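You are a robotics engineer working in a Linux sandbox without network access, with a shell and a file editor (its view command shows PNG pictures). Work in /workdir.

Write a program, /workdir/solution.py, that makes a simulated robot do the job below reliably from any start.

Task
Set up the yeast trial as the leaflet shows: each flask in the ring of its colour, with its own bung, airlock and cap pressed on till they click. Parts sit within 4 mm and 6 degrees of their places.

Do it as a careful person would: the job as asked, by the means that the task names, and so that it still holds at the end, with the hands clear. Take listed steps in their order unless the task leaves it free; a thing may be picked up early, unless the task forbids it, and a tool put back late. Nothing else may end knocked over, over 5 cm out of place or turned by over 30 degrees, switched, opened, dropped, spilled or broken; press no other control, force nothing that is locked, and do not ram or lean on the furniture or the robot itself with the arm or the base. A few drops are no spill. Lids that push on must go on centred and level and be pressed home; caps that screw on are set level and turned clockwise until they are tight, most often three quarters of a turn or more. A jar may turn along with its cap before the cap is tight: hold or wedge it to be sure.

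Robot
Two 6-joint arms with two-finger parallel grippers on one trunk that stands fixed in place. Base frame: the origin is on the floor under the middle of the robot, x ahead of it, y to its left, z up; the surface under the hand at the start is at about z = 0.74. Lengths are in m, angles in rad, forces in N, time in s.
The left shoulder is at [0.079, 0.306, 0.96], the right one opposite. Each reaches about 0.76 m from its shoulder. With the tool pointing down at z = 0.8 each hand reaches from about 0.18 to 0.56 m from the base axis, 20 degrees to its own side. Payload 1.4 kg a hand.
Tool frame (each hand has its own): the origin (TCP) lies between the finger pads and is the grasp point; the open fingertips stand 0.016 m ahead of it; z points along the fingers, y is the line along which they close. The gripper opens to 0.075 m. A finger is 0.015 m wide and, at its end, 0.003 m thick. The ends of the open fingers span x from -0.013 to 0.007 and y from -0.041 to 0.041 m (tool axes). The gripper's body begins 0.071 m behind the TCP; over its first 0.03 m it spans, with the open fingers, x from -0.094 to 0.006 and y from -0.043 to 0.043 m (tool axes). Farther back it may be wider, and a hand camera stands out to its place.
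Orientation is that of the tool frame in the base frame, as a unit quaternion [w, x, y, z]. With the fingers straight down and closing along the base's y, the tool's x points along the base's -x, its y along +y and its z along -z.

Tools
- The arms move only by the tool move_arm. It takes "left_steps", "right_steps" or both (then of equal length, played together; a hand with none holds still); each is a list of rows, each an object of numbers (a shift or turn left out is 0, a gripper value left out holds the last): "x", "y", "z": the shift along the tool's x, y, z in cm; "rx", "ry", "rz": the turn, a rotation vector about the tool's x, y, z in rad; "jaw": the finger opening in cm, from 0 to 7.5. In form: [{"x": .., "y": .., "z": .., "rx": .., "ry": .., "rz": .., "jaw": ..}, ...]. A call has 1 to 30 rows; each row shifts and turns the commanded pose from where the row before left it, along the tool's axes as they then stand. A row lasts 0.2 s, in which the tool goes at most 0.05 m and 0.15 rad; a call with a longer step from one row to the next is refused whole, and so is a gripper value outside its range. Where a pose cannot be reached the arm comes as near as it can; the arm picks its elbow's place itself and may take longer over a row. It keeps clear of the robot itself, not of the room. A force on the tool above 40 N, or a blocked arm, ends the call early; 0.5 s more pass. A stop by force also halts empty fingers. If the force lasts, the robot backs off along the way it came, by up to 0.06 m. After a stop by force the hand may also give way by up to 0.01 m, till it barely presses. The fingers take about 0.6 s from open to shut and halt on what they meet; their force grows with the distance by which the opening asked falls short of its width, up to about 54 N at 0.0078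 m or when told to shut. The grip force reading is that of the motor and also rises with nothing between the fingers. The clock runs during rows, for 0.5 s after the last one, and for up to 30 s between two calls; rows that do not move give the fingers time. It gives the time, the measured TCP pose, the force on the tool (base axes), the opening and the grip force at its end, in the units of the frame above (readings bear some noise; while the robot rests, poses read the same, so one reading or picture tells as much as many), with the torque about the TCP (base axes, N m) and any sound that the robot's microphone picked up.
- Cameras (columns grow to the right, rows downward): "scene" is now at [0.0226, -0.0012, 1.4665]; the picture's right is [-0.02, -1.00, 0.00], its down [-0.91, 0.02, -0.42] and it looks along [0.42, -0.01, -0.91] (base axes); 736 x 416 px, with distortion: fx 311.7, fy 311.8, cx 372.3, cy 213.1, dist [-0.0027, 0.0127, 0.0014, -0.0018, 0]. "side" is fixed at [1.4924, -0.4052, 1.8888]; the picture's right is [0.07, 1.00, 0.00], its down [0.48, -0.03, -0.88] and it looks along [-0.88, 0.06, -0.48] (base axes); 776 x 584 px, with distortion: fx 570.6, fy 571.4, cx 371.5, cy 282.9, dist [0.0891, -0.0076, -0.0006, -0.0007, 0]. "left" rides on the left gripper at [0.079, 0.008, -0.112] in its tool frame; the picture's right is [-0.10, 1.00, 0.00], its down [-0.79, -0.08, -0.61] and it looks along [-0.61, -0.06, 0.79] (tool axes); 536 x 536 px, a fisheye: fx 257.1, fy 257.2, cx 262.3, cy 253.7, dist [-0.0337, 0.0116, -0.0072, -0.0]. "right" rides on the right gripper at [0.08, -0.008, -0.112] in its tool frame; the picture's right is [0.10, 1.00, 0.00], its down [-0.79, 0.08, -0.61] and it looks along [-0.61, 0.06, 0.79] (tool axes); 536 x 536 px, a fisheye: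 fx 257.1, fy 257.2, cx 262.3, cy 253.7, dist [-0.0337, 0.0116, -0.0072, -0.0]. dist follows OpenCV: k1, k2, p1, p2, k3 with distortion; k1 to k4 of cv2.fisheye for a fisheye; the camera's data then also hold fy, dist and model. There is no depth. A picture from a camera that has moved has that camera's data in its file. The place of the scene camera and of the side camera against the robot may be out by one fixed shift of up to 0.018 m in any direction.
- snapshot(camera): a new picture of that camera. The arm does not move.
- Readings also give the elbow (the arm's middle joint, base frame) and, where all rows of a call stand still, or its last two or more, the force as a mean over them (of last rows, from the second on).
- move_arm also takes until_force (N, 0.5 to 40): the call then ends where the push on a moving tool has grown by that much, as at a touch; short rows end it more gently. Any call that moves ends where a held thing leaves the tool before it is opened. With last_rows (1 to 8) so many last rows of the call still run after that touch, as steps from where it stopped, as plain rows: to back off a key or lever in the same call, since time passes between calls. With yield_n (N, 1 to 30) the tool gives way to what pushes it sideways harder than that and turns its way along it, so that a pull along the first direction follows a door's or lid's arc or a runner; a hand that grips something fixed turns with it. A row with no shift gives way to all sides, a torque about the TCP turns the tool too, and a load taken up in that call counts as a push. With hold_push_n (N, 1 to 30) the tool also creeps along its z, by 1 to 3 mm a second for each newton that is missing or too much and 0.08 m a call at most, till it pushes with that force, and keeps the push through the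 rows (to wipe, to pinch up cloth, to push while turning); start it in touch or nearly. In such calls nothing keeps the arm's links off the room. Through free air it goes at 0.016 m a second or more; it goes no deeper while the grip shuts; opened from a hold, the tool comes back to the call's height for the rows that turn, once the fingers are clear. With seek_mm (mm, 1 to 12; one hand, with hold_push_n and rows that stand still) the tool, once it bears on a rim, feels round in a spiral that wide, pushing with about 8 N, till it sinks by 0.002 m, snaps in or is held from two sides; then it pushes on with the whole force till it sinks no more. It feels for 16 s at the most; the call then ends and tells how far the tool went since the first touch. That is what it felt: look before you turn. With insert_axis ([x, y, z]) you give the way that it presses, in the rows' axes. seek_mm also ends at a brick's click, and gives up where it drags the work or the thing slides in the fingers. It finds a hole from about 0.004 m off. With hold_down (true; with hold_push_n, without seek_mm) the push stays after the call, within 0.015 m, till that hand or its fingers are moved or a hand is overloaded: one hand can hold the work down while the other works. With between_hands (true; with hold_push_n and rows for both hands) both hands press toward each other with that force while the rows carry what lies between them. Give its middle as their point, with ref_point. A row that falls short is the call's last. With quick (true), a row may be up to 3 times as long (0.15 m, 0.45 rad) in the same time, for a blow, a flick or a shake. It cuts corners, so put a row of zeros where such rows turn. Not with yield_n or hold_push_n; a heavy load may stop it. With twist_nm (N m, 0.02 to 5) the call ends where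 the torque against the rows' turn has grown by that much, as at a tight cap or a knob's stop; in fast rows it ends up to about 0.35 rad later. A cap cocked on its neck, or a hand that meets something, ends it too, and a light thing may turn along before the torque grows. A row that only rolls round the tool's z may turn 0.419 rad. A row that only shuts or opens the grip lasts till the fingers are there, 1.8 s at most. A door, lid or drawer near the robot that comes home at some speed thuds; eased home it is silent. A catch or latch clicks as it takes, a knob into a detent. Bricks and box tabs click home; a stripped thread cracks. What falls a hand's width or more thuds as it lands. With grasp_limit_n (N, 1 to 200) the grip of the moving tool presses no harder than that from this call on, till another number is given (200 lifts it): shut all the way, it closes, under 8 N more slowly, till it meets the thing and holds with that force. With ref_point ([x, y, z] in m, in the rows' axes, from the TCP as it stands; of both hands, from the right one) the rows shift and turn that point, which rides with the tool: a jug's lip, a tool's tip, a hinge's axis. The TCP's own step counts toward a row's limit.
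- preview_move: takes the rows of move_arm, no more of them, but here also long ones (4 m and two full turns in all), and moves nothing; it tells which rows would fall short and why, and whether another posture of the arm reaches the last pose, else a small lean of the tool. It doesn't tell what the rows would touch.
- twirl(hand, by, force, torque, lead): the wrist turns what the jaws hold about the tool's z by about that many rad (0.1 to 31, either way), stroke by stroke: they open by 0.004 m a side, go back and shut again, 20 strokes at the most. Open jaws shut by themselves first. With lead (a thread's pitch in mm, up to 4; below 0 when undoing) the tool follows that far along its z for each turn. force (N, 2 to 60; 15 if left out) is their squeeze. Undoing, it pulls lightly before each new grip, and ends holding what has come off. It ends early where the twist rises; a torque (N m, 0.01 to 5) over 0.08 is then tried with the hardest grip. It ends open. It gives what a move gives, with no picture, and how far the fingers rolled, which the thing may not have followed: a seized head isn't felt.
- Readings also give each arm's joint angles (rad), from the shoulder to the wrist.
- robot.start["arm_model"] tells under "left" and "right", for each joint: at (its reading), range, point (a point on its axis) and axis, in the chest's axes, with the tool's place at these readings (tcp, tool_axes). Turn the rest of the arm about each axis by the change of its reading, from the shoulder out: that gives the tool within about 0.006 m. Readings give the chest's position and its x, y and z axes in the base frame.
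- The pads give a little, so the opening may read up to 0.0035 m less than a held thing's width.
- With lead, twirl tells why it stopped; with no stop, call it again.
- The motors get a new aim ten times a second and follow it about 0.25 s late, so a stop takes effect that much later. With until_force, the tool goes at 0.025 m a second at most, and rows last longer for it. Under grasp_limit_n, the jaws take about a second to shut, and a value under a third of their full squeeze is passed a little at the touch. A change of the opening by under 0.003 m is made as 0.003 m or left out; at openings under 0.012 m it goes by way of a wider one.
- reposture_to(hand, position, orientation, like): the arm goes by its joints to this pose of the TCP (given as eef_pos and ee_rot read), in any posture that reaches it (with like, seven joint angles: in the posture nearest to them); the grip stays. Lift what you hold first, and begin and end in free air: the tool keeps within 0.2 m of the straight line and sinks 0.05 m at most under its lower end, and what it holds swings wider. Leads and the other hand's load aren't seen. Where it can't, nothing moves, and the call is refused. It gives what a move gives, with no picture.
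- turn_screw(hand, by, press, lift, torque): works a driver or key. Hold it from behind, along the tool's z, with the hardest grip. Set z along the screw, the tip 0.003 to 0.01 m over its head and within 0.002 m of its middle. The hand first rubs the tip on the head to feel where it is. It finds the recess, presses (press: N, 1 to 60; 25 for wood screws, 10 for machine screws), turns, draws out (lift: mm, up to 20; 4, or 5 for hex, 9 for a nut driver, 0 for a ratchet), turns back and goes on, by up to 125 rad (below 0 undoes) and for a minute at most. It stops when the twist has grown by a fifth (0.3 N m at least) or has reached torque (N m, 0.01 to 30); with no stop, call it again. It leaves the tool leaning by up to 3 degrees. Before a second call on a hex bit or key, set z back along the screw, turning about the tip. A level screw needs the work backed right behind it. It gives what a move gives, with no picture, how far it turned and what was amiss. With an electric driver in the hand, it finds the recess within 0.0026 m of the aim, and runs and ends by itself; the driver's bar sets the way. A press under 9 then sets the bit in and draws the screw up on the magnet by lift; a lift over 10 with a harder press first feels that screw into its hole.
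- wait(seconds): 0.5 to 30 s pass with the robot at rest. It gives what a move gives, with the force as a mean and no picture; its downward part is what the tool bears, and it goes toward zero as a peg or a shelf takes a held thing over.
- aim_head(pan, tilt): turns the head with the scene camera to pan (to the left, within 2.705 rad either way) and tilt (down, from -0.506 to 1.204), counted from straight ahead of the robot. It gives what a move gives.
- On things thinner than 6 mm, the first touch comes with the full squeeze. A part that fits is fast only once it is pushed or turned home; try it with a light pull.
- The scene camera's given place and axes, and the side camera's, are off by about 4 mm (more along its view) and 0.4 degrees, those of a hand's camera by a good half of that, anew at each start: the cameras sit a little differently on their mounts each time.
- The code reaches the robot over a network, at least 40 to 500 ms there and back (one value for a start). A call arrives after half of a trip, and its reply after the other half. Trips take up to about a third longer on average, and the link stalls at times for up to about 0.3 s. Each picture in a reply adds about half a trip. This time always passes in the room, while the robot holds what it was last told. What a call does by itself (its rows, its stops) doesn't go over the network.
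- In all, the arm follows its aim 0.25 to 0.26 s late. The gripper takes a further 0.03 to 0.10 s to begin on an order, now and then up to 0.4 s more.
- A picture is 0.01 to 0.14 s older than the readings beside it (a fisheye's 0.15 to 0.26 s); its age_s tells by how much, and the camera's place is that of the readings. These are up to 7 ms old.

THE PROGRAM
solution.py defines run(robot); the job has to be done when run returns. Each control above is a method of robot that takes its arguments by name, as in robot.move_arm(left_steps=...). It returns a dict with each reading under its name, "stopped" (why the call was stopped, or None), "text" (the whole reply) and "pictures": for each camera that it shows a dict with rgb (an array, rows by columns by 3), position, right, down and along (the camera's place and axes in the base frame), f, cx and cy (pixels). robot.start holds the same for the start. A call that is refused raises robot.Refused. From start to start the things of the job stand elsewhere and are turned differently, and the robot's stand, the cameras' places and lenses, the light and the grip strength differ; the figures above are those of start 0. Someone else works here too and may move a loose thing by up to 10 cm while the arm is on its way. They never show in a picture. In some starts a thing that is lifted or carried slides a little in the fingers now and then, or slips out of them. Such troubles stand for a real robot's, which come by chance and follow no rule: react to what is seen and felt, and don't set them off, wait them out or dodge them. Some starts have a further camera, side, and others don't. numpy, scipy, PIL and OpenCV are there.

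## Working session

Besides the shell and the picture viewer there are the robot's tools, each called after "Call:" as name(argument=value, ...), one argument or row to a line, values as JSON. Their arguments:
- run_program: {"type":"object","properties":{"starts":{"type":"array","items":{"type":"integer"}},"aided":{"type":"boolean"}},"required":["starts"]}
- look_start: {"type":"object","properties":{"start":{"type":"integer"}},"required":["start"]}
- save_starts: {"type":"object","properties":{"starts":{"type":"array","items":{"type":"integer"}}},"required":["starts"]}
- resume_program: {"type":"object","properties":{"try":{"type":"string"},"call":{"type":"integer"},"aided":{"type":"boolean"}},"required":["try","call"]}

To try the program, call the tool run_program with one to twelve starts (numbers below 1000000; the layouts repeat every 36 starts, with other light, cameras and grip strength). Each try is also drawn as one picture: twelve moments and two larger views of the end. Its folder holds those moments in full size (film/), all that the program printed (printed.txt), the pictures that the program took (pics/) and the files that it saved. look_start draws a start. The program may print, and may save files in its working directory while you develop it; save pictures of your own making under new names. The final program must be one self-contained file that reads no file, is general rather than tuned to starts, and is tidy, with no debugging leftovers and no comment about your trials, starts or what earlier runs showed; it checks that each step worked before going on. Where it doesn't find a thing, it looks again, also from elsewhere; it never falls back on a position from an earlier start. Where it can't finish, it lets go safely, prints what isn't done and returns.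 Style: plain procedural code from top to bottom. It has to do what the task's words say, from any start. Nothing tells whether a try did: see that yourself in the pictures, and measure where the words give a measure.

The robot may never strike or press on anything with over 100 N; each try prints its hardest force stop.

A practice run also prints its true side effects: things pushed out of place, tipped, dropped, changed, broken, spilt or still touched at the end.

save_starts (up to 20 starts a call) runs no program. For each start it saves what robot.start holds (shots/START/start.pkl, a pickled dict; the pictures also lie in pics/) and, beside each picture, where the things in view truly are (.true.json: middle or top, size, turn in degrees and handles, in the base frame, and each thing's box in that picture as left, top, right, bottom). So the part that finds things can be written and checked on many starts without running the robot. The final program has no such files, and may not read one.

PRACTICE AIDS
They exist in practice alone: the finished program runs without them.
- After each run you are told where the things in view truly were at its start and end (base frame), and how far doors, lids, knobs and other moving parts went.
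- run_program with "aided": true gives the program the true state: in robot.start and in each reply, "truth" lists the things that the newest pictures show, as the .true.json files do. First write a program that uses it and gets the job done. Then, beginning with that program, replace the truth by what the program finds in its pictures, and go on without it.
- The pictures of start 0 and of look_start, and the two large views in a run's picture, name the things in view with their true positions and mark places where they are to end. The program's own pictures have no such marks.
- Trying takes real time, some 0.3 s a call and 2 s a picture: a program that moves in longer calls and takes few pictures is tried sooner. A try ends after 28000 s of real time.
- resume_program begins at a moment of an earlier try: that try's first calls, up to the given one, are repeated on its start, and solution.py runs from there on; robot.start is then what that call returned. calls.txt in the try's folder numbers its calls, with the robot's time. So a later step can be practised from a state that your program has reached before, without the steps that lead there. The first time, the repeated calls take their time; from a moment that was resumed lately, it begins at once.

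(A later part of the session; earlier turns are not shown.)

```bash
cd /workdir && ls && cat solution.py && cat devlib.py && wc -l src/*.py main.py
```

```text
__pycache__
am.py
ba0.py
ba1.py
build.sh
cam.py
crops.py
ct.py
dev.py
devlib.py
ed.py
errm.py
errm2.py
exp_stack.py
grip.py
kin.py
lst.py
main.py
montage.py
off.py
pics
pnp0.py
prof.pkl
runs
sheet.py
shots
solution.py
src
start0
t1.py
t2.py
t3.py
t4.py
t5.py
t6.py
view
vis0.py
vs.py
import sys; sys.path.insert(0,'/workdir')
from devlib import dev_run
def run(robot): dev_run(robot)
"dev wrapper: logs calls, truth and views; checkpoints"
import sys,pickle,os,time,traceback; sys.path.insert(0,'/workdir')
import numpy as np, main
from main import *
from off import truth_of,KIND
np.set_printoptions(precision=2,suppress=True,linewidth=200)
LOG=open('log.txt','a',buffering=1)
CALLS=open('c.txt','a',buffering=1)
def log(*a): print(*a,file=LOG)
class Rob:
    def __init__(s,robot,n=0): s.r=robot; s.start=robot.start; s.Refused=robot.Refused; s.n=n; s.truth={}; s.calls=[]; s.w=None
    def __getattr__(s,name):
        def f(**kw):
            r=getattr(s.r,name)(**kw); s.n+=1
            ex=[l[:150] for l in r['text'].split('\n') if l.strip() and not l.startswith(('time','left_','right_','chest','head','left joints','right joints','elbow','stops so far'))]
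            if name!='snapshot' and (ex or r.get('stopped')): log(f'  #{s.n} {name}',ex)
            if r.get('truth'): s.last=r['truth']
            if name in('move_arm','wait'): print(s.n,name,{k:len(v) if 'steps' in k else v for k,v in kw.items()},r['time'],*[f"{h[0]} {r[h+'_eef_pos']} g{r[h+'_opening']} f{r[h+'_finger_force']} F{r[h+'_wrist_force']}" for h in HANDS if name=='wait' or h+'_steps' in kw],ex,file=CALLS)
            s.calls.append((s.n,name,kw,{k:v for k,v in r.items() if k not in('pictures','truth')},None if s.w is None else {h:s.w['aim'][h].copy() for h in HANDS}))
            return r
        return f
def tr(w,thing):
    "truth entry nearest to the estimate"
    T=[t for t in getattr(w['robot'],'last',[]) if KIND.get(t['name'])==thing['kind']]; p=pose_of(w,thing)[0]
    return min(T,key=lambda t:np.linalg.norm(t['centre']-p),default=None)
def save(w,tag):
    r=w['robot']; pickle.dump((w|dict(robot=None),r.n),open(f'ck_{tag}.pkl','wb')); log('CK',tag)
def restore(robot,path):
    w,n=pickle.load(open('/workdir/runs/'+path,'rb')); w['robot']=Rob(robot,n); w['robot'].w=w; return w
FULL=True
_observe=main.observe
def overlay(w,view,tag=''):
    im=cv2.resize(np.ascontiguousarray(view['picture']['rgb'][:,:,::-1]),None,fx=2,fy=2,interpolation=cv2.INTER_CUBIC); sc=scene_of(w,view)
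    for k,(n,a) in view.get('fits',{}).items():
        e=find_edges(view,sc[k],sc.values(),2) if k in sc else None
        if e:
            for u,o,g in zip(e['pixels'],e['offset'],e['found']): cv2.circle(im,tuple((u*2+.5).round().astype(int).tolist()),1,(0,255,0) if g and abs(o)<1.2 else (255,0,255) if g else (0,0,0),-1)
    cv2.putText(im,tag,(5,30),0,1,(255,255,255),2); return im
_look=main.look; _tv=main.take_view; _ob=main.observe; LAST={}
def take_view(w,hand):
    LAST['v']=_tv(w,hand); return LAST['v']
main.take_view=take_view
def ts(w,t):
    x=tr(w,t); return x and (x['centre'],x['tilt'])
def rel(w,t): return np.r_[(pose_of(w,t)[0]-seat_of(w,t)[0])*1000,(pose_of(w,t)[1]-seat_of(w,t)[1])[:2]/DEG].round(1)
def look(w,hand,*wanted):
    old=[stored_pose(w,t) for t in wanted]
    try: return _look(w,hand,*wanted)
    finally:
        v=LAST['v']; n=w['robot'].n
        if 'fits' in v:
            pickle.dump(({k:x for k,x in v.items() if k in('hand','q','gap','fits')}|dict(picture={k:x for k,x in v['picture'].items() if k!='rgb'},truth=getattr(w['robot'],'last',None),wanted=[(t['kind'],t['colour']) for t in wanted]),cv2.imencode('.png',v['picture']['rgb'])[1],w|dict(robot=None,cov=w['cov'].astype(np.float32))),open(f'v{n:03d}.pkl','wb'))
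            sh=' '.join(f"[{np.linalg.norm(stored_pose(w,t)[0]-o[0])*1000:.1f}mm {np.linalg.norm(stored_pose(w,t)[1]-o[1])/DEG:.1f}d]" for t,o in zip(wanted,old))
            log(f'  look#{n} {hand[0]}',' '.join(f"{k[0][0]}{k[1][0]}{c}/{a:.2f}" for k,(c,a) in v['fits'].items() if c>=25 and a<.3 or any(w['things'][k] is t for t in wanted)),sh,ts(w,wanted[0]) if wanted else '')
main.look=look
def force(w,h):
    r=w['reply']; return np.array(r.get(h+'_mean force',r[h+'_wrist_force']))
def wrap(name,before=None,after=None):
    f=getattr(main,name)
    def g(w,*a,**k):
        if before: before(w,*a,**k)
        r=f(w,*a,**k)
        if after: after(w,r,*a,**k)
        return r
    setattr(main,name,g)
def gam(a): return np.degrees(np.arctan2(-a[0],-a[2]))
def nm(t): return t['colour']+' '+t['kind']
def b_co(w,m):
    save(w,str(w['robot'].n)); t=m['thing']; log(f"== {nm(t)} {m['hand']} gam {gam(m['grip'][1][0]):.0f} cost {m['cost']:.1f} gap {m['gap']*1000:.0f}",'PARK' if m['goal'] else '','PRESSONLY' if t['placed'] else '',f"t={w['reply']['time']}")
wrap('carry_out',b_co,lambda w,r,m:log('  done',m['thing']['home'],rel(w,m['thing']) if not m['goal'] else '',ts(w,m['thing'])))
wrap('grasp',None,lambda w,r,m:log('  grasped',w['gap'][m['hand']],w['reply'][m['hand']+'_finger_force'],((stored_pose(w,m['thing'])[0]-m['grip'][0][0])*1000).round(1)))
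wrap('lower',lambda w,t,p,a:log('  lower from',rel(w,t)),lambda w,r,t,p,a:log(f'  lowered {r*1000:.1f}',rel(w,t)))
def a_press(w,r,t):
    C=[c for c in w['robot'].calls[LAST['n']:]]; h=t['hand']; log('  pressed',r,'Fmax',max(c[3][h+'_wrist_force'][2] for c in C),'calls',len(C),'gap',w['gap'][h],rel(w,t))
def b_press(w,t):
    LAST['n']=len(w['robot'].calls); log('  give',round(give(w,t['hand'],w['q'][t['hand']],pose_of(w,t)[0])*1000,1))
wrap('press',b_press,a_press)
wrap('watch',None,lambda w,r,*a:r or log('  NO WATCH'))
wrap('search',lambda w:log('SEARCH',w['robot'].n,[nm(t) for t in w['things'].values() if t['doubted'] or not t['known']]),lambda w,r:log('  missing',[nm(t) for t in w['things'].values() if not t['known']]))
wrap('survey',None,lambda w,r:log('surveyed; missing',[nm(t) for t in w['things'].values() if not t['known']]))
main.print=lambda *a:log('PRINT',*a)
def dev_run(robot,ck=None):
    try:
        if ck:
            w=restore(robot,ck); nw=main.new_world; main.new_world=lambda r:w; main.survey=lambda w:None; main.run(w['robot'])
        else:
            r=Rob(robot); main.run(r)
    except Exception: log(traceback.format_exc()); print('CRASH')
    88 src/a_head.py
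   125 src/b_kin.py
   179 src/c_filter.py
   225 src/d_pic.py
   259 src/e_move.py
   291 src/f_find.py
   141 src/g_plan.py
   157 src/h_look.py
   283 src/i_act.py
  1748 main.py
  3496 total
```

```bash
cd /workdir && cat src/a_head.py src/b_kin.py src/c_filter.py
```

```text
"""Sets up the yeast trial: flasks into their rings, then bungs, airlocks and caps.

The hand cameras fit the outlines of the parts. One Kalman filter holds the parts' poses
and the errors of both arms, so every picture also calibrates the arm that took it.
"""
import itertools

import cv2
import numpy as np
from scipy.sparse.csgraph import dijkstra
from scipy.spatial.transform import Rotation

HANDS = {"left": 1.0, "right": -1.0}
OTHER = {"left": "right", "right": "left"}
COLOURS = ("red", "yellow", "blue")
ORDER = ("flask", "bung", "airlock", "cap")
UP = np.array([0.0, 0.0, 1.0])
MM = 0.001
DEG = np.pi / 180

# Heights of the furniture, in the frame that the filter ties to the rings.
TABLE, BOARD, BOARD_RIM, PLATE, RING_LEVEL, RACK, SOCKET_TOP = 0.740, 0.749, 0.753, 0.753, 0.755, 0.756, 0.779
RING_PITCH, SOCKET_PITCH = 0.0912, 0.08
BOARD_HALF, LEAFLET_HALF, LEAFLET_LEAN = np.array([0.16, 0.135]), 0.21, 28 * DEG
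AREA, CELL, FINE_CELL = (0.15, 0.9, -0.66, 0.72), 0.003, 0.002

# Coloured surface of each part as (radius, height) about its middle; of a flask, its neck band.
PROFILE = {kind: np.array(points) * MM for kind, points in {
    "ring": [(42.8, -1.5), (42.8, 10.6), (37.7, 10.6), (37.7, -2)],
    "flask": [(17.5, 29.2), (17.5, 51)],
    "bung": [(0, -16), (11.5, -16), (13.5, 0.6), (16.7, 0.6), (16.7, 14.6), (0, 14.6)],
    "airlock": [(0, -42.6), (2.5, -42.6), (4, -40), (4, -18.8), (8.5, -18.8), (8.5, -15.7),
                (15.6, -5.6), (15.6, 42.5), (0, 42.5)],
    "cap": [(0, -8.3), (18.9, -8.3), (18.9, 7.7), (0, 7.7)],
}.items()}
SOLID = dict(PROFILE, flask=np.array([(0, -60), (36, -60), (36, -50), (18, 25), (19, 60), (0, 60)]) * MM,
             socket=np.array([(0, -25), (15, -25), (15, 0), (0, 0)]) * MM)
# Stacked cylinders (radius, bottom, top) that enclose each part.
BULK = {kind: np.array(rows) * MM for kind, rows in {
    "ring": [(43, -3, 14)],
    "flask": [(36, -60, -35), (32, -35, -15), (27, -15, 5), (22, 5, 25), (19, 25, 60)],
    "bung": [(13.5, -16, 0), (16.7, 0, 16)],
    "airlock": [(4, -43, -19), (11, -19, -11), (15.8, -11, 43)],
    "cap": [(19, -8, 8)],
}.items()}

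# Height of each part's middle over that of the part under it once it is home, and how deep it goes in.
SEAT = dict(flask=0.0585, bung=0.0588, airlock=0.0342, cap=0.0393)
DEPTH = dict(flask=0.016, bung=0.017, airlock=0.024, cap=0.012)
# Gripping: the width taken, the heights on the part down to which the fingers may reach, and the pads' middle.
WIDTH = dict(flask=0.037, bung=0.0334, airlock=0.032, cap=0.0395)
GRIP_FEET = dict(flask=[0.029], bung=[0.003], airlock=[0.004, 0.018], cap=[-0.0058, -0.002])
PINCH = np.array([-0.002, 0.0, 0.008])
SIDE_ROOM = (0.018, 0.008)
WEIGHT = dict(flask=2.4, bung=0.2, airlock=0.2, cap=0.05)
SQUEEZE = dict(flask=200, bung=15, airlock=30, cap=22)
# Pressing: the grip, the steps of the push (N), and the most that the arm may give (m per N).
PRESS_SQUEEZE, PUSHES, MOST_GIVE = 34, (3, 6, 9, 12, 14, 16, 18, 20, 22, 24, 26), 0.0095
OPEN, BACK_OFF, LIFT, DETOUR = 0.075, 0.05, 0.055, 1.5
# Tool poses for pictures from above: x, y to the arm's own side, heading and pitch in degrees.
SURVEY = [(0.25, 0.47, 35, 0), (0.33, 0.42, 0, 0), (0.44, 0.44, 10, 22), (0.45, 0.25, -10, 25), (0.38, 0.26, 30, 5),
          (0.26, 0.28, -15, 0), (0.25, 0.12, -60, 0), (0.36, 0.06, -15, 8), (0.44, 0.06, -25, 28)]
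SURVEY_HEIGHT = 0.96
MOST_MOVES = 16
# How parts may be found: kind, height of the middle, and whether they stand (1), lie (0) or are upside down (-1).
STANCES = {"high": [("flask", BOARD + 0.06, 1), ("airlock", SOCKET_TOP + 0.019, 1)],
           "low": [("cap", BOARD + 0.005, 1), ("bung", BOARD + 0.013, 1), ("bung", BOARD + 0.013, -1), ("bung", BOARD + 0.011, 0)]}

JOINT_LOW = np.array([-2.5, -1.5, 0.42, -1.53, 0.25, -2.05])
JOINT_HIGH = np.array([2.5, 2.05, 3.0, 1.53, 2.89, 2.05])
WRIST_TO_TCP = np.array([0.044, 0.0, 0.1663])
LEVEL_TOOL = np.array([[0.0, 0.0, 1.0], [0.0, 1.0, 0.0], [-1.0, 0.0, 0.0]])
WRIST_SAG = 0.65 * DEG
SHOULDER_BACKLASH = 0.12 * DEG
JOINT_DRAG = np.array([0.12, 0.3, 0.28, 0.17, 0.25, 0.22]) * DEG
STIFFNESS = np.array([80.0, 80.0, 80.0, 10.0, 10.0, 10.0])
REST = dict.fromkeys(HANDS, np.array([-0.8, -0.15, 1.95, 1.2, 1.57, 0.0]))

# Filter state of one arm: joint offsets, joint play, base shift, tool shift, tool turn.
ARM_SIGMA = np.r_[np.array([0.8, 0.6, 0.8, 2.5, 2.0, 2.5]) * DEG, np.array([0.08, 0.07, 0.1, 0.2, 0.15, 0.15]) * DEG,
                  np.full(3, 9 * MM), np.full(3, 3 * MM), np.full(3, 0.25 * DEG)]
ARM_SLOT = {"left": 0, "right": len(ARM_SIGMA)}


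class Trouble(Exception):
    """A step did not work."""


# ---------------------------------------------------------------- geometry

def unit(v):
    return v / (np.linalg.norm(v, axis=-1, keepdims=True) + 1e-12)


def spin(axis, angle):
    """Rotation matrices about the x (0), y (1) or z (2) axis."""
    angle = np.asarray(angle, float)
    i, j = (axis + 1) % 3, (axis + 2) % 3
    matrix = np.zeros(angle.shape + (3, 3))
    matrix[..., axis, axis] = 1
    matrix[..., i, i] = matrix[..., j, j] = np.cos(angle)
    matrix[..., j, i] = np.sin(angle)
    matrix[..., i, j] = -np.sin(angle)
    return matrix


def turn(vector):
    return Rotation.from_rotvec(vector).as_matrix()


def turn_between(start, end):
    """Rotation vector, in base axes, from one orientation to another."""
    return Rotation.from_matrix(end @ np.swapaxes(start, -1, -2)).as_rotvec()


def skew(v):
    return np.array([[0, -v[2], v[1]], [v[2], 0, -v[0]], [-v[1], v[0], 0]])


def frame_of(axis):
    """A frame with z along the axis; for a lying part its y is level."""
    y = unit(np.cross(UP, axis)) if abs(axis[2]) < 0.7 else unit(np.cross(axis, [1.0, 0, 0]))
    return np.c_[np.cross(y, axis), y, axis]


def tool_axes(heading, pitch):
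    """Tool orientation with level jaws; pitch 0 points down, 90 degrees points along the heading."""
    return spin(2, heading) @ spin(1, np.pi / 2 - np.asarray(pitch)) @ LEVEL_TOOL


# ---------------------------------------------------------------- arm kinematics

def shoulder(hand):
    return np.array([0.06, 0.3 * HANDS[hand], 0.96])


def chain(hand, q):
    """Nominal tool position and axes, and a point on and the axis of each joint."""
    side = HANDS[hand]
    base = spin(2, -side * q[..., 0])
    upper = base @ spin(1, q[..., 1])
    fore = upper @ spin(1, q[..., 2] - np.pi / 2)
    link = fore @ spin(1, q[..., 3])
    axes = link @ spin(2, side * (q[..., 4] - np.pi / 2)) @ spin(0, -side * q[..., 5]) @ LEVEL_TOOL
    top = shoulder(hand) + base @ [0.02, 0, 0]
    elbow = top + upper @ [0, 0, 0.264]
    bend = elbow + fore @ [0.245, 0, 0.06]
    wrist = bend + link @ [0.074, 0, 0]
    points = np.stack([shoulder(hand) + 0 * top, top, elbow, bend, wrist, wrist], -2)
    across = base[..., 1]
    hinges = np.stack([-side * base[..., 2], across, across, across, side * link[..., 2], -side * axes[..., 2]], -2)
    return wrist + axes @ WRIST_TO_TCP, axes, points, hinges


def arm_errors(w, hand):
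    x = w["x"][ARM_SLOT[hand]:]
    return x[0:6] + x[6:12], x[12:15], x[15:18], turn(x[18:21])


def sag(q):
    return WRIST_SAG * np.sin(q[..., 1:4].sum(-1, keepdims=True)) * np.eye(6)[3]


def true_chain(w, hand, q):
    """As chain(), for joint readings, with the estimated errors of the arm."""
    offsets, base_shift, tool_shift, tool_turn = arm_errors(w, hand)
    p, axes, points, hinges = chain(hand, q + offsets + sag(q))
    return p + base_shift + axes @ tool_shift, axes @ tool_turn, points + base_shift, hinges


def solve_joints(w, hand, p, axes):
    """Joint readings that truly put the tool there, and their distance from the limits (rad)."""
    side = HANDS[hand]
    offsets, base_shift, tool_shift, tool_turn = arm_errors(w, hand)
    axes = axes @ tool_turn.T
    wrist = p - axes @ (WRIST_TO_TCP + tool_shift) - base_shift - shoulder(hand)
    heading = np.arctan2(wrist[..., 1], wrist[..., 0])
    m = spin(2, -heading) @ axes @ LEVEL_TOOL.T
    dip = np.arctan2(m[..., 0, 0], m[..., 2, 0]) - np.pi / 2
    dip = np.where(dip < -np.pi / 2, dip + 2 * np.pi, dip)
    out = np.hypot(wrist[..., 0], wrist[..., 1]) - 0.02 - 0.074 * np.cos(dip)
    high = wrist[..., 2] + 0.074 * np.sin(dip)
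    a, b = 0.264, np.hypot(0.245, 0.06)
    bend = np.arccos(np.clip((out ** 2 + high ** 2 - a * a - b * b) / (2 * a * b), -1, 1))
    lean = np.arctan2(out, high) - np.arctan2(b * np.sin(bend), a + b * np.cos(bend))
    elbow = bend + np.arctan2(0.06, 0.245)
    q = np.stack([-side * heading, lean, elbow, dip - lean - elbow + np.pi / 2,
                  np.pi / 2 + side * np.arcsin(np.clip(m[..., 1, 0], -1, 1)),
                  side * np.arctan2(m[..., 1, 2], m[..., 1, 1])], -1) - offsets
    q = q - sag(q)
    return q, np.minimum(q - JOINT_LOW, JOINT_HIGH - q).min(-1)


def take_reading(w, reply):
    """Notes a reply's joint angles (refined by the finer TCP reading), openings and clicks."""
    w["reply"] = reply
    w["clicks"] += any(line.startswith("heard") and ("snap" in line or "click" in line) for line in reply["text"].splitlines())
    for hand in HANDS:
        q = np.array(reply[hand + "_joint angles"])[[0, 1, 3, 4, 5, 6]]
        p, _, points, hinges = chain(hand, q)
        lever = np.cross(hinges, p - points).T
        q = q + lever.T @ np.linalg.solve(lever @ lever.T + 0.01 * np.eye(3), reply[hand + "_eef_pos"] - p)
        moved = q[0] - w["read"].get(hand, q)[0]
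        w["lash"][hand] = np.clip(w["lash"].get(hand, 0) - moved, -SHOULDER_BACKLASH, SHOULDER_BACKLASH)
        w["read"][hand] = q
        w["q"][hand] = q + w["lash"][hand] * np.eye(6)[0]
        w["gap"][hand] = reply[hand + "_opening"]


def tool_pose(w, hand):
    return true_chain(w, hand, w["q"][hand])[:2]


# ---------------------------------------------------------------- the filter

def new_world(robot):
    count = 2 * len(ARM_SIGMA) + 6 * len(PROFILE) * len(COLOURS)
    w = dict(robot=robot, x=np.zeros(count), cov=np.zeros((count, count)), things={}, read={}, lash={}, q={},
             gap={}, aim={}, drag={}, seen_at={}, mount={}, boards=[], sockets=[], rack=[], blocks=[], clicks=0,
             rng=np.random.default_rng(0))
    for n, (kind, colour) in enumerate(itertools.product(PROFILE, COLOURS)):
        w["things"][kind, colour] = dict(kind=kind, colour=colour, slot=2 * len(ARM_SIGMA) + 6 * n,
                                         known=False, hand=None, placed=False, home=False, doubted=False, failures=0)
    take_reading(w, robot.start)
    for hand in HANDS:
        picture = robot.start["pictures"][hand]
        p, axes = chain(hand, w["q"][hand])[:2]
        camera = Rotation.from_matrix(np.c_[picture["right"], picture["down"], picture["along"]]).as_matrix()
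        w["mount"][hand] = (picture["position"] - p) @ axes, axes.T @ camera
        w["aim"][hand], w["drag"][hand] = w["read"][hand], np.zeros(6)
        reset_block(w, ARM_SLOT[hand], np.diag(ARM_SIGMA ** 2))
    return w


def reset_block(w, slot, cov):
    block = slice(slot, slot + len(cov))
    w["cov"][block] = 0
    w["cov"][:, block] = 0
    w["cov"][block, block] = cov


def spread(axis, shift, tilt):
    """Covariance of a part's middle and axis."""
    cov = np.zeros((6, 6))
    cov[:3, :3] = np.diag(np.ones(3) * shift) ** 2
    cov[3:, 3:] = tilt ** 2 * (np.eye(3) - np.outer(axis, axis))
    return cov


def set_thing(w, thing, p, axis, shift, tilt):
    """Starts a part's estimate anew; that of a held part is in the tool frame."""
    w["x"][thing["slot"]:thing["slot"] + 6] = np.r_[p, axis]
    reset_block(w, thing["slot"], spread(axis, shift, tilt))
    thing["known"] = True


def loosen(w, thing, shift, tilt):
    block = slice(thing["slot"], thing["slot"] + 6)
    w["cov"][block, block] += spread(stored_pose(w, thing)[1], shift, tilt)


def stored_pose(w, thing):
    x = w["x"][thing["slot"]:thing["slot"] + 6]
    return x[:3].copy(), unit(x[3:])


def pose_of(w, thing, q=None):
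    """Middle and axis of a part in the base frame."""
    p, axis = stored_pose(w, thing)
    if not thing["hand"]:
        return p, axis
    tool, axes = true_chain(w, thing["hand"], (q or w["q"])[thing["hand"]])[:2]
    return tool + axes @ p, axes @ axis


def known_things(w):
    return [thing for thing in w["things"].values() if thing["known"]]


def arm_twist(w, hand, q):
    """How the hand turns and shifts (about the origin) with the filter's state."""
    p, axes, points, hinges = true_chain(w, hand, q)
    joints = np.r_[hinges.T, np.cross(points, hinges).T]
    zero = np.zeros((3, 3))
    block = np.c_[joints, joints, np.r_[zero, np.eye(3)], np.r_[zero, axes], np.r_[axes, skew(p) @ axes]]
    twist = np.zeros((6, len(w["x"])))
    twist[:, ARM_SLOT[hand]:ARM_SLOT[hand] + len(ARM_SIGMA)] = block
    return twist


def pose_twist(p, axis):
    """How a part turns and shifts (about the origin) with its middle and axis."""
    return np.block([[np.zeros((3, 3)), skew(axis)], [np.eye(3), skew(p) @ skew(axis)]])


def relative_twist(w, view, thing):
    """How a part moves against a view's camera with the filter's state."""
    twist = -arm_twist(w, view["hand"], view["q"][view["hand"]])
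    own = pose_twist(*pose_of(w, thing, view["q"]))
    if thing["hand"]:
        q = view["q"][thing["hand"]]
        twist += arm_twist(w, thing["hand"], q)
        own = own @ np.kron(np.eye(2), true_chain(w, thing["hand"], q)[1])
    twist[:, thing["slot"]:thing["slot"] + 6] = own
    return twist


def renew_play(w, q):
    """The joints' play changes as far as the arms have moved since the last picture."""
    for hand in HANDS:
        moved = np.abs(q[hand] - w["seen_at"].get(hand, q[hand]))
        keep = np.exp(-(moved + 0.3 * moved.max()) / 0.15)
        block = slice(ARM_SLOT[hand] + 6, ARM_SLOT[hand] + 12)
        w["x"][block] *= keep
        w["cov"][block] *= keep[:, None]
        w["cov"][:, block] *= keep
        w["cov"][block, block] += np.diag((1 - keep ** 2) * ARM_SIGMA[6:12] ** 2)
        w["seen_at"][hand] = q[hand]


def posterior(cov, information):
    merged = np.linalg.solve(np.eye(len(cov)) + cov @ information, cov)
    return (merged + merged.T) / 2


def constrain(w, rows, miss, sigma):
    """A plain Kalman update."""
    gain = w["cov"] @ rows.T @ np.linalg.inv(rows @ w["cov"] @ rows.T + np.diag(np.ones(len(rows)) * sigma) ** 2)
    w["x"] += gain @ miss
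    w["cov"] -= gain @ rows @ w["cov"]
    w["cov"] = (w["cov"] + w["cov"].T) / 2


def state_rows(w, thing):
    return np.eye(len(w["x"]))[thing["slot"]:thing["slot"] + 6]


def edge_terms(edges, shift, reach):
    """Normal equations of one outline, robustly weighted, with a common bias of its edges left free."""
    rows = np.c_[edges["rows"], np.ones(len(edges["rows"]))][edges["found"]]
    offsets = edges["offset"][edges["found"]]
    miss = offsets - rows[:, :6] @ shift
    weight = min(1.0, 16 / len(rows)) / 0.4 ** 2 / (1 + (miss / (0.3 * reach)) ** 2)
    h, b = (rows.T * weight) @ rows, (rows.T * weight) @ offsets
    gain = h[:6, 6] / (h[6, 6] + 1 / 0.25 ** 2)
    return h[:6, :6] - np.outer(gain, h[6, :6]), b[:6] - gain * b[6]


def agreement(edges):
    """Share of an outline's visible points that lie on an edge of its colour."""
    return np.mean(edges["found"] & (np.abs(edges["offset"]) < 1.2))


def observe(w, view):
    """Updates the filter from one picture; returns (visible points, agreement) by part."""
    renew_play(w, view["q"])
    prior = w["x"].copy()
    set_camera(w, view)
    reaches = {}
    for thing in known_things(w):
        line = pose_of(w, thing, view["q"])[0] - view["eye"]
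        distance = np.linalg.norm(line)
        if distance < (0.6 if thing["kind"] == "ring" else 0.48) and line @ view["axes"][:, 2] > 0.35 * distance:
            twist = relative_twist(w, view, thing)
            ends = view["eye"] + line + np.outer([-0.03, 0.03], pose_of(w, thing, view["q"])[1])
            doubt = max(np.trace(m @ w["cov"] @ m.T) for m in [skew(line / distance) @ np.c_[-skew(end), np.eye(3)] @ twist for end in ends])
            reaches[thing["kind"], thing["colour"]] = np.clip(2.5 * np.sqrt(doubt) * view["picture"]["f"] / distance, 2, 14)
    fits, information = {}, np.zeros_like(w["cov"])
    rounds = 3 + int(np.log(max(reaches.values(), default=2) / 2) / np.log(1.6))
    for n in range(rounds):
        scene = scene_of(w, view)
        terms = []
        for key, first in reaches.items():
            reach = max(2, round(first / 1.6 ** n))
            edges = find_edges(view, scene[key], scene.values(), reach)
            fits[key] = (len(edges["offset"]), agreement(edges)) if edges else (0, 0.0)
            if edges and edges["found"].sum() >= 6 and (fits[key][1] if n == rounds - 1 else edges["found"].mean()) > 0.35:
                terms.append((edges, relative_twist(w, view, w["things"][key]), reach))
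        step = np.zeros_like(prior)
        for _ in range(3):
            information, pull = np.zeros_like(w["cov"]), np.zeros_like(prior)
            for edges, twist, reach in terms:
                h, b = edge_terms(edges, twist @ step, reach)
                information += twist.T @ h @ twist
                pull += twist.T @ b
            step = prior - w["x"] + posterior(w["cov"], information) @ (pull + information @ (w["x"] - prior))
        w["x"] += step
        set_camera(w, view)
    w["cov"] = posterior(w["cov"], information)
    return fits
```

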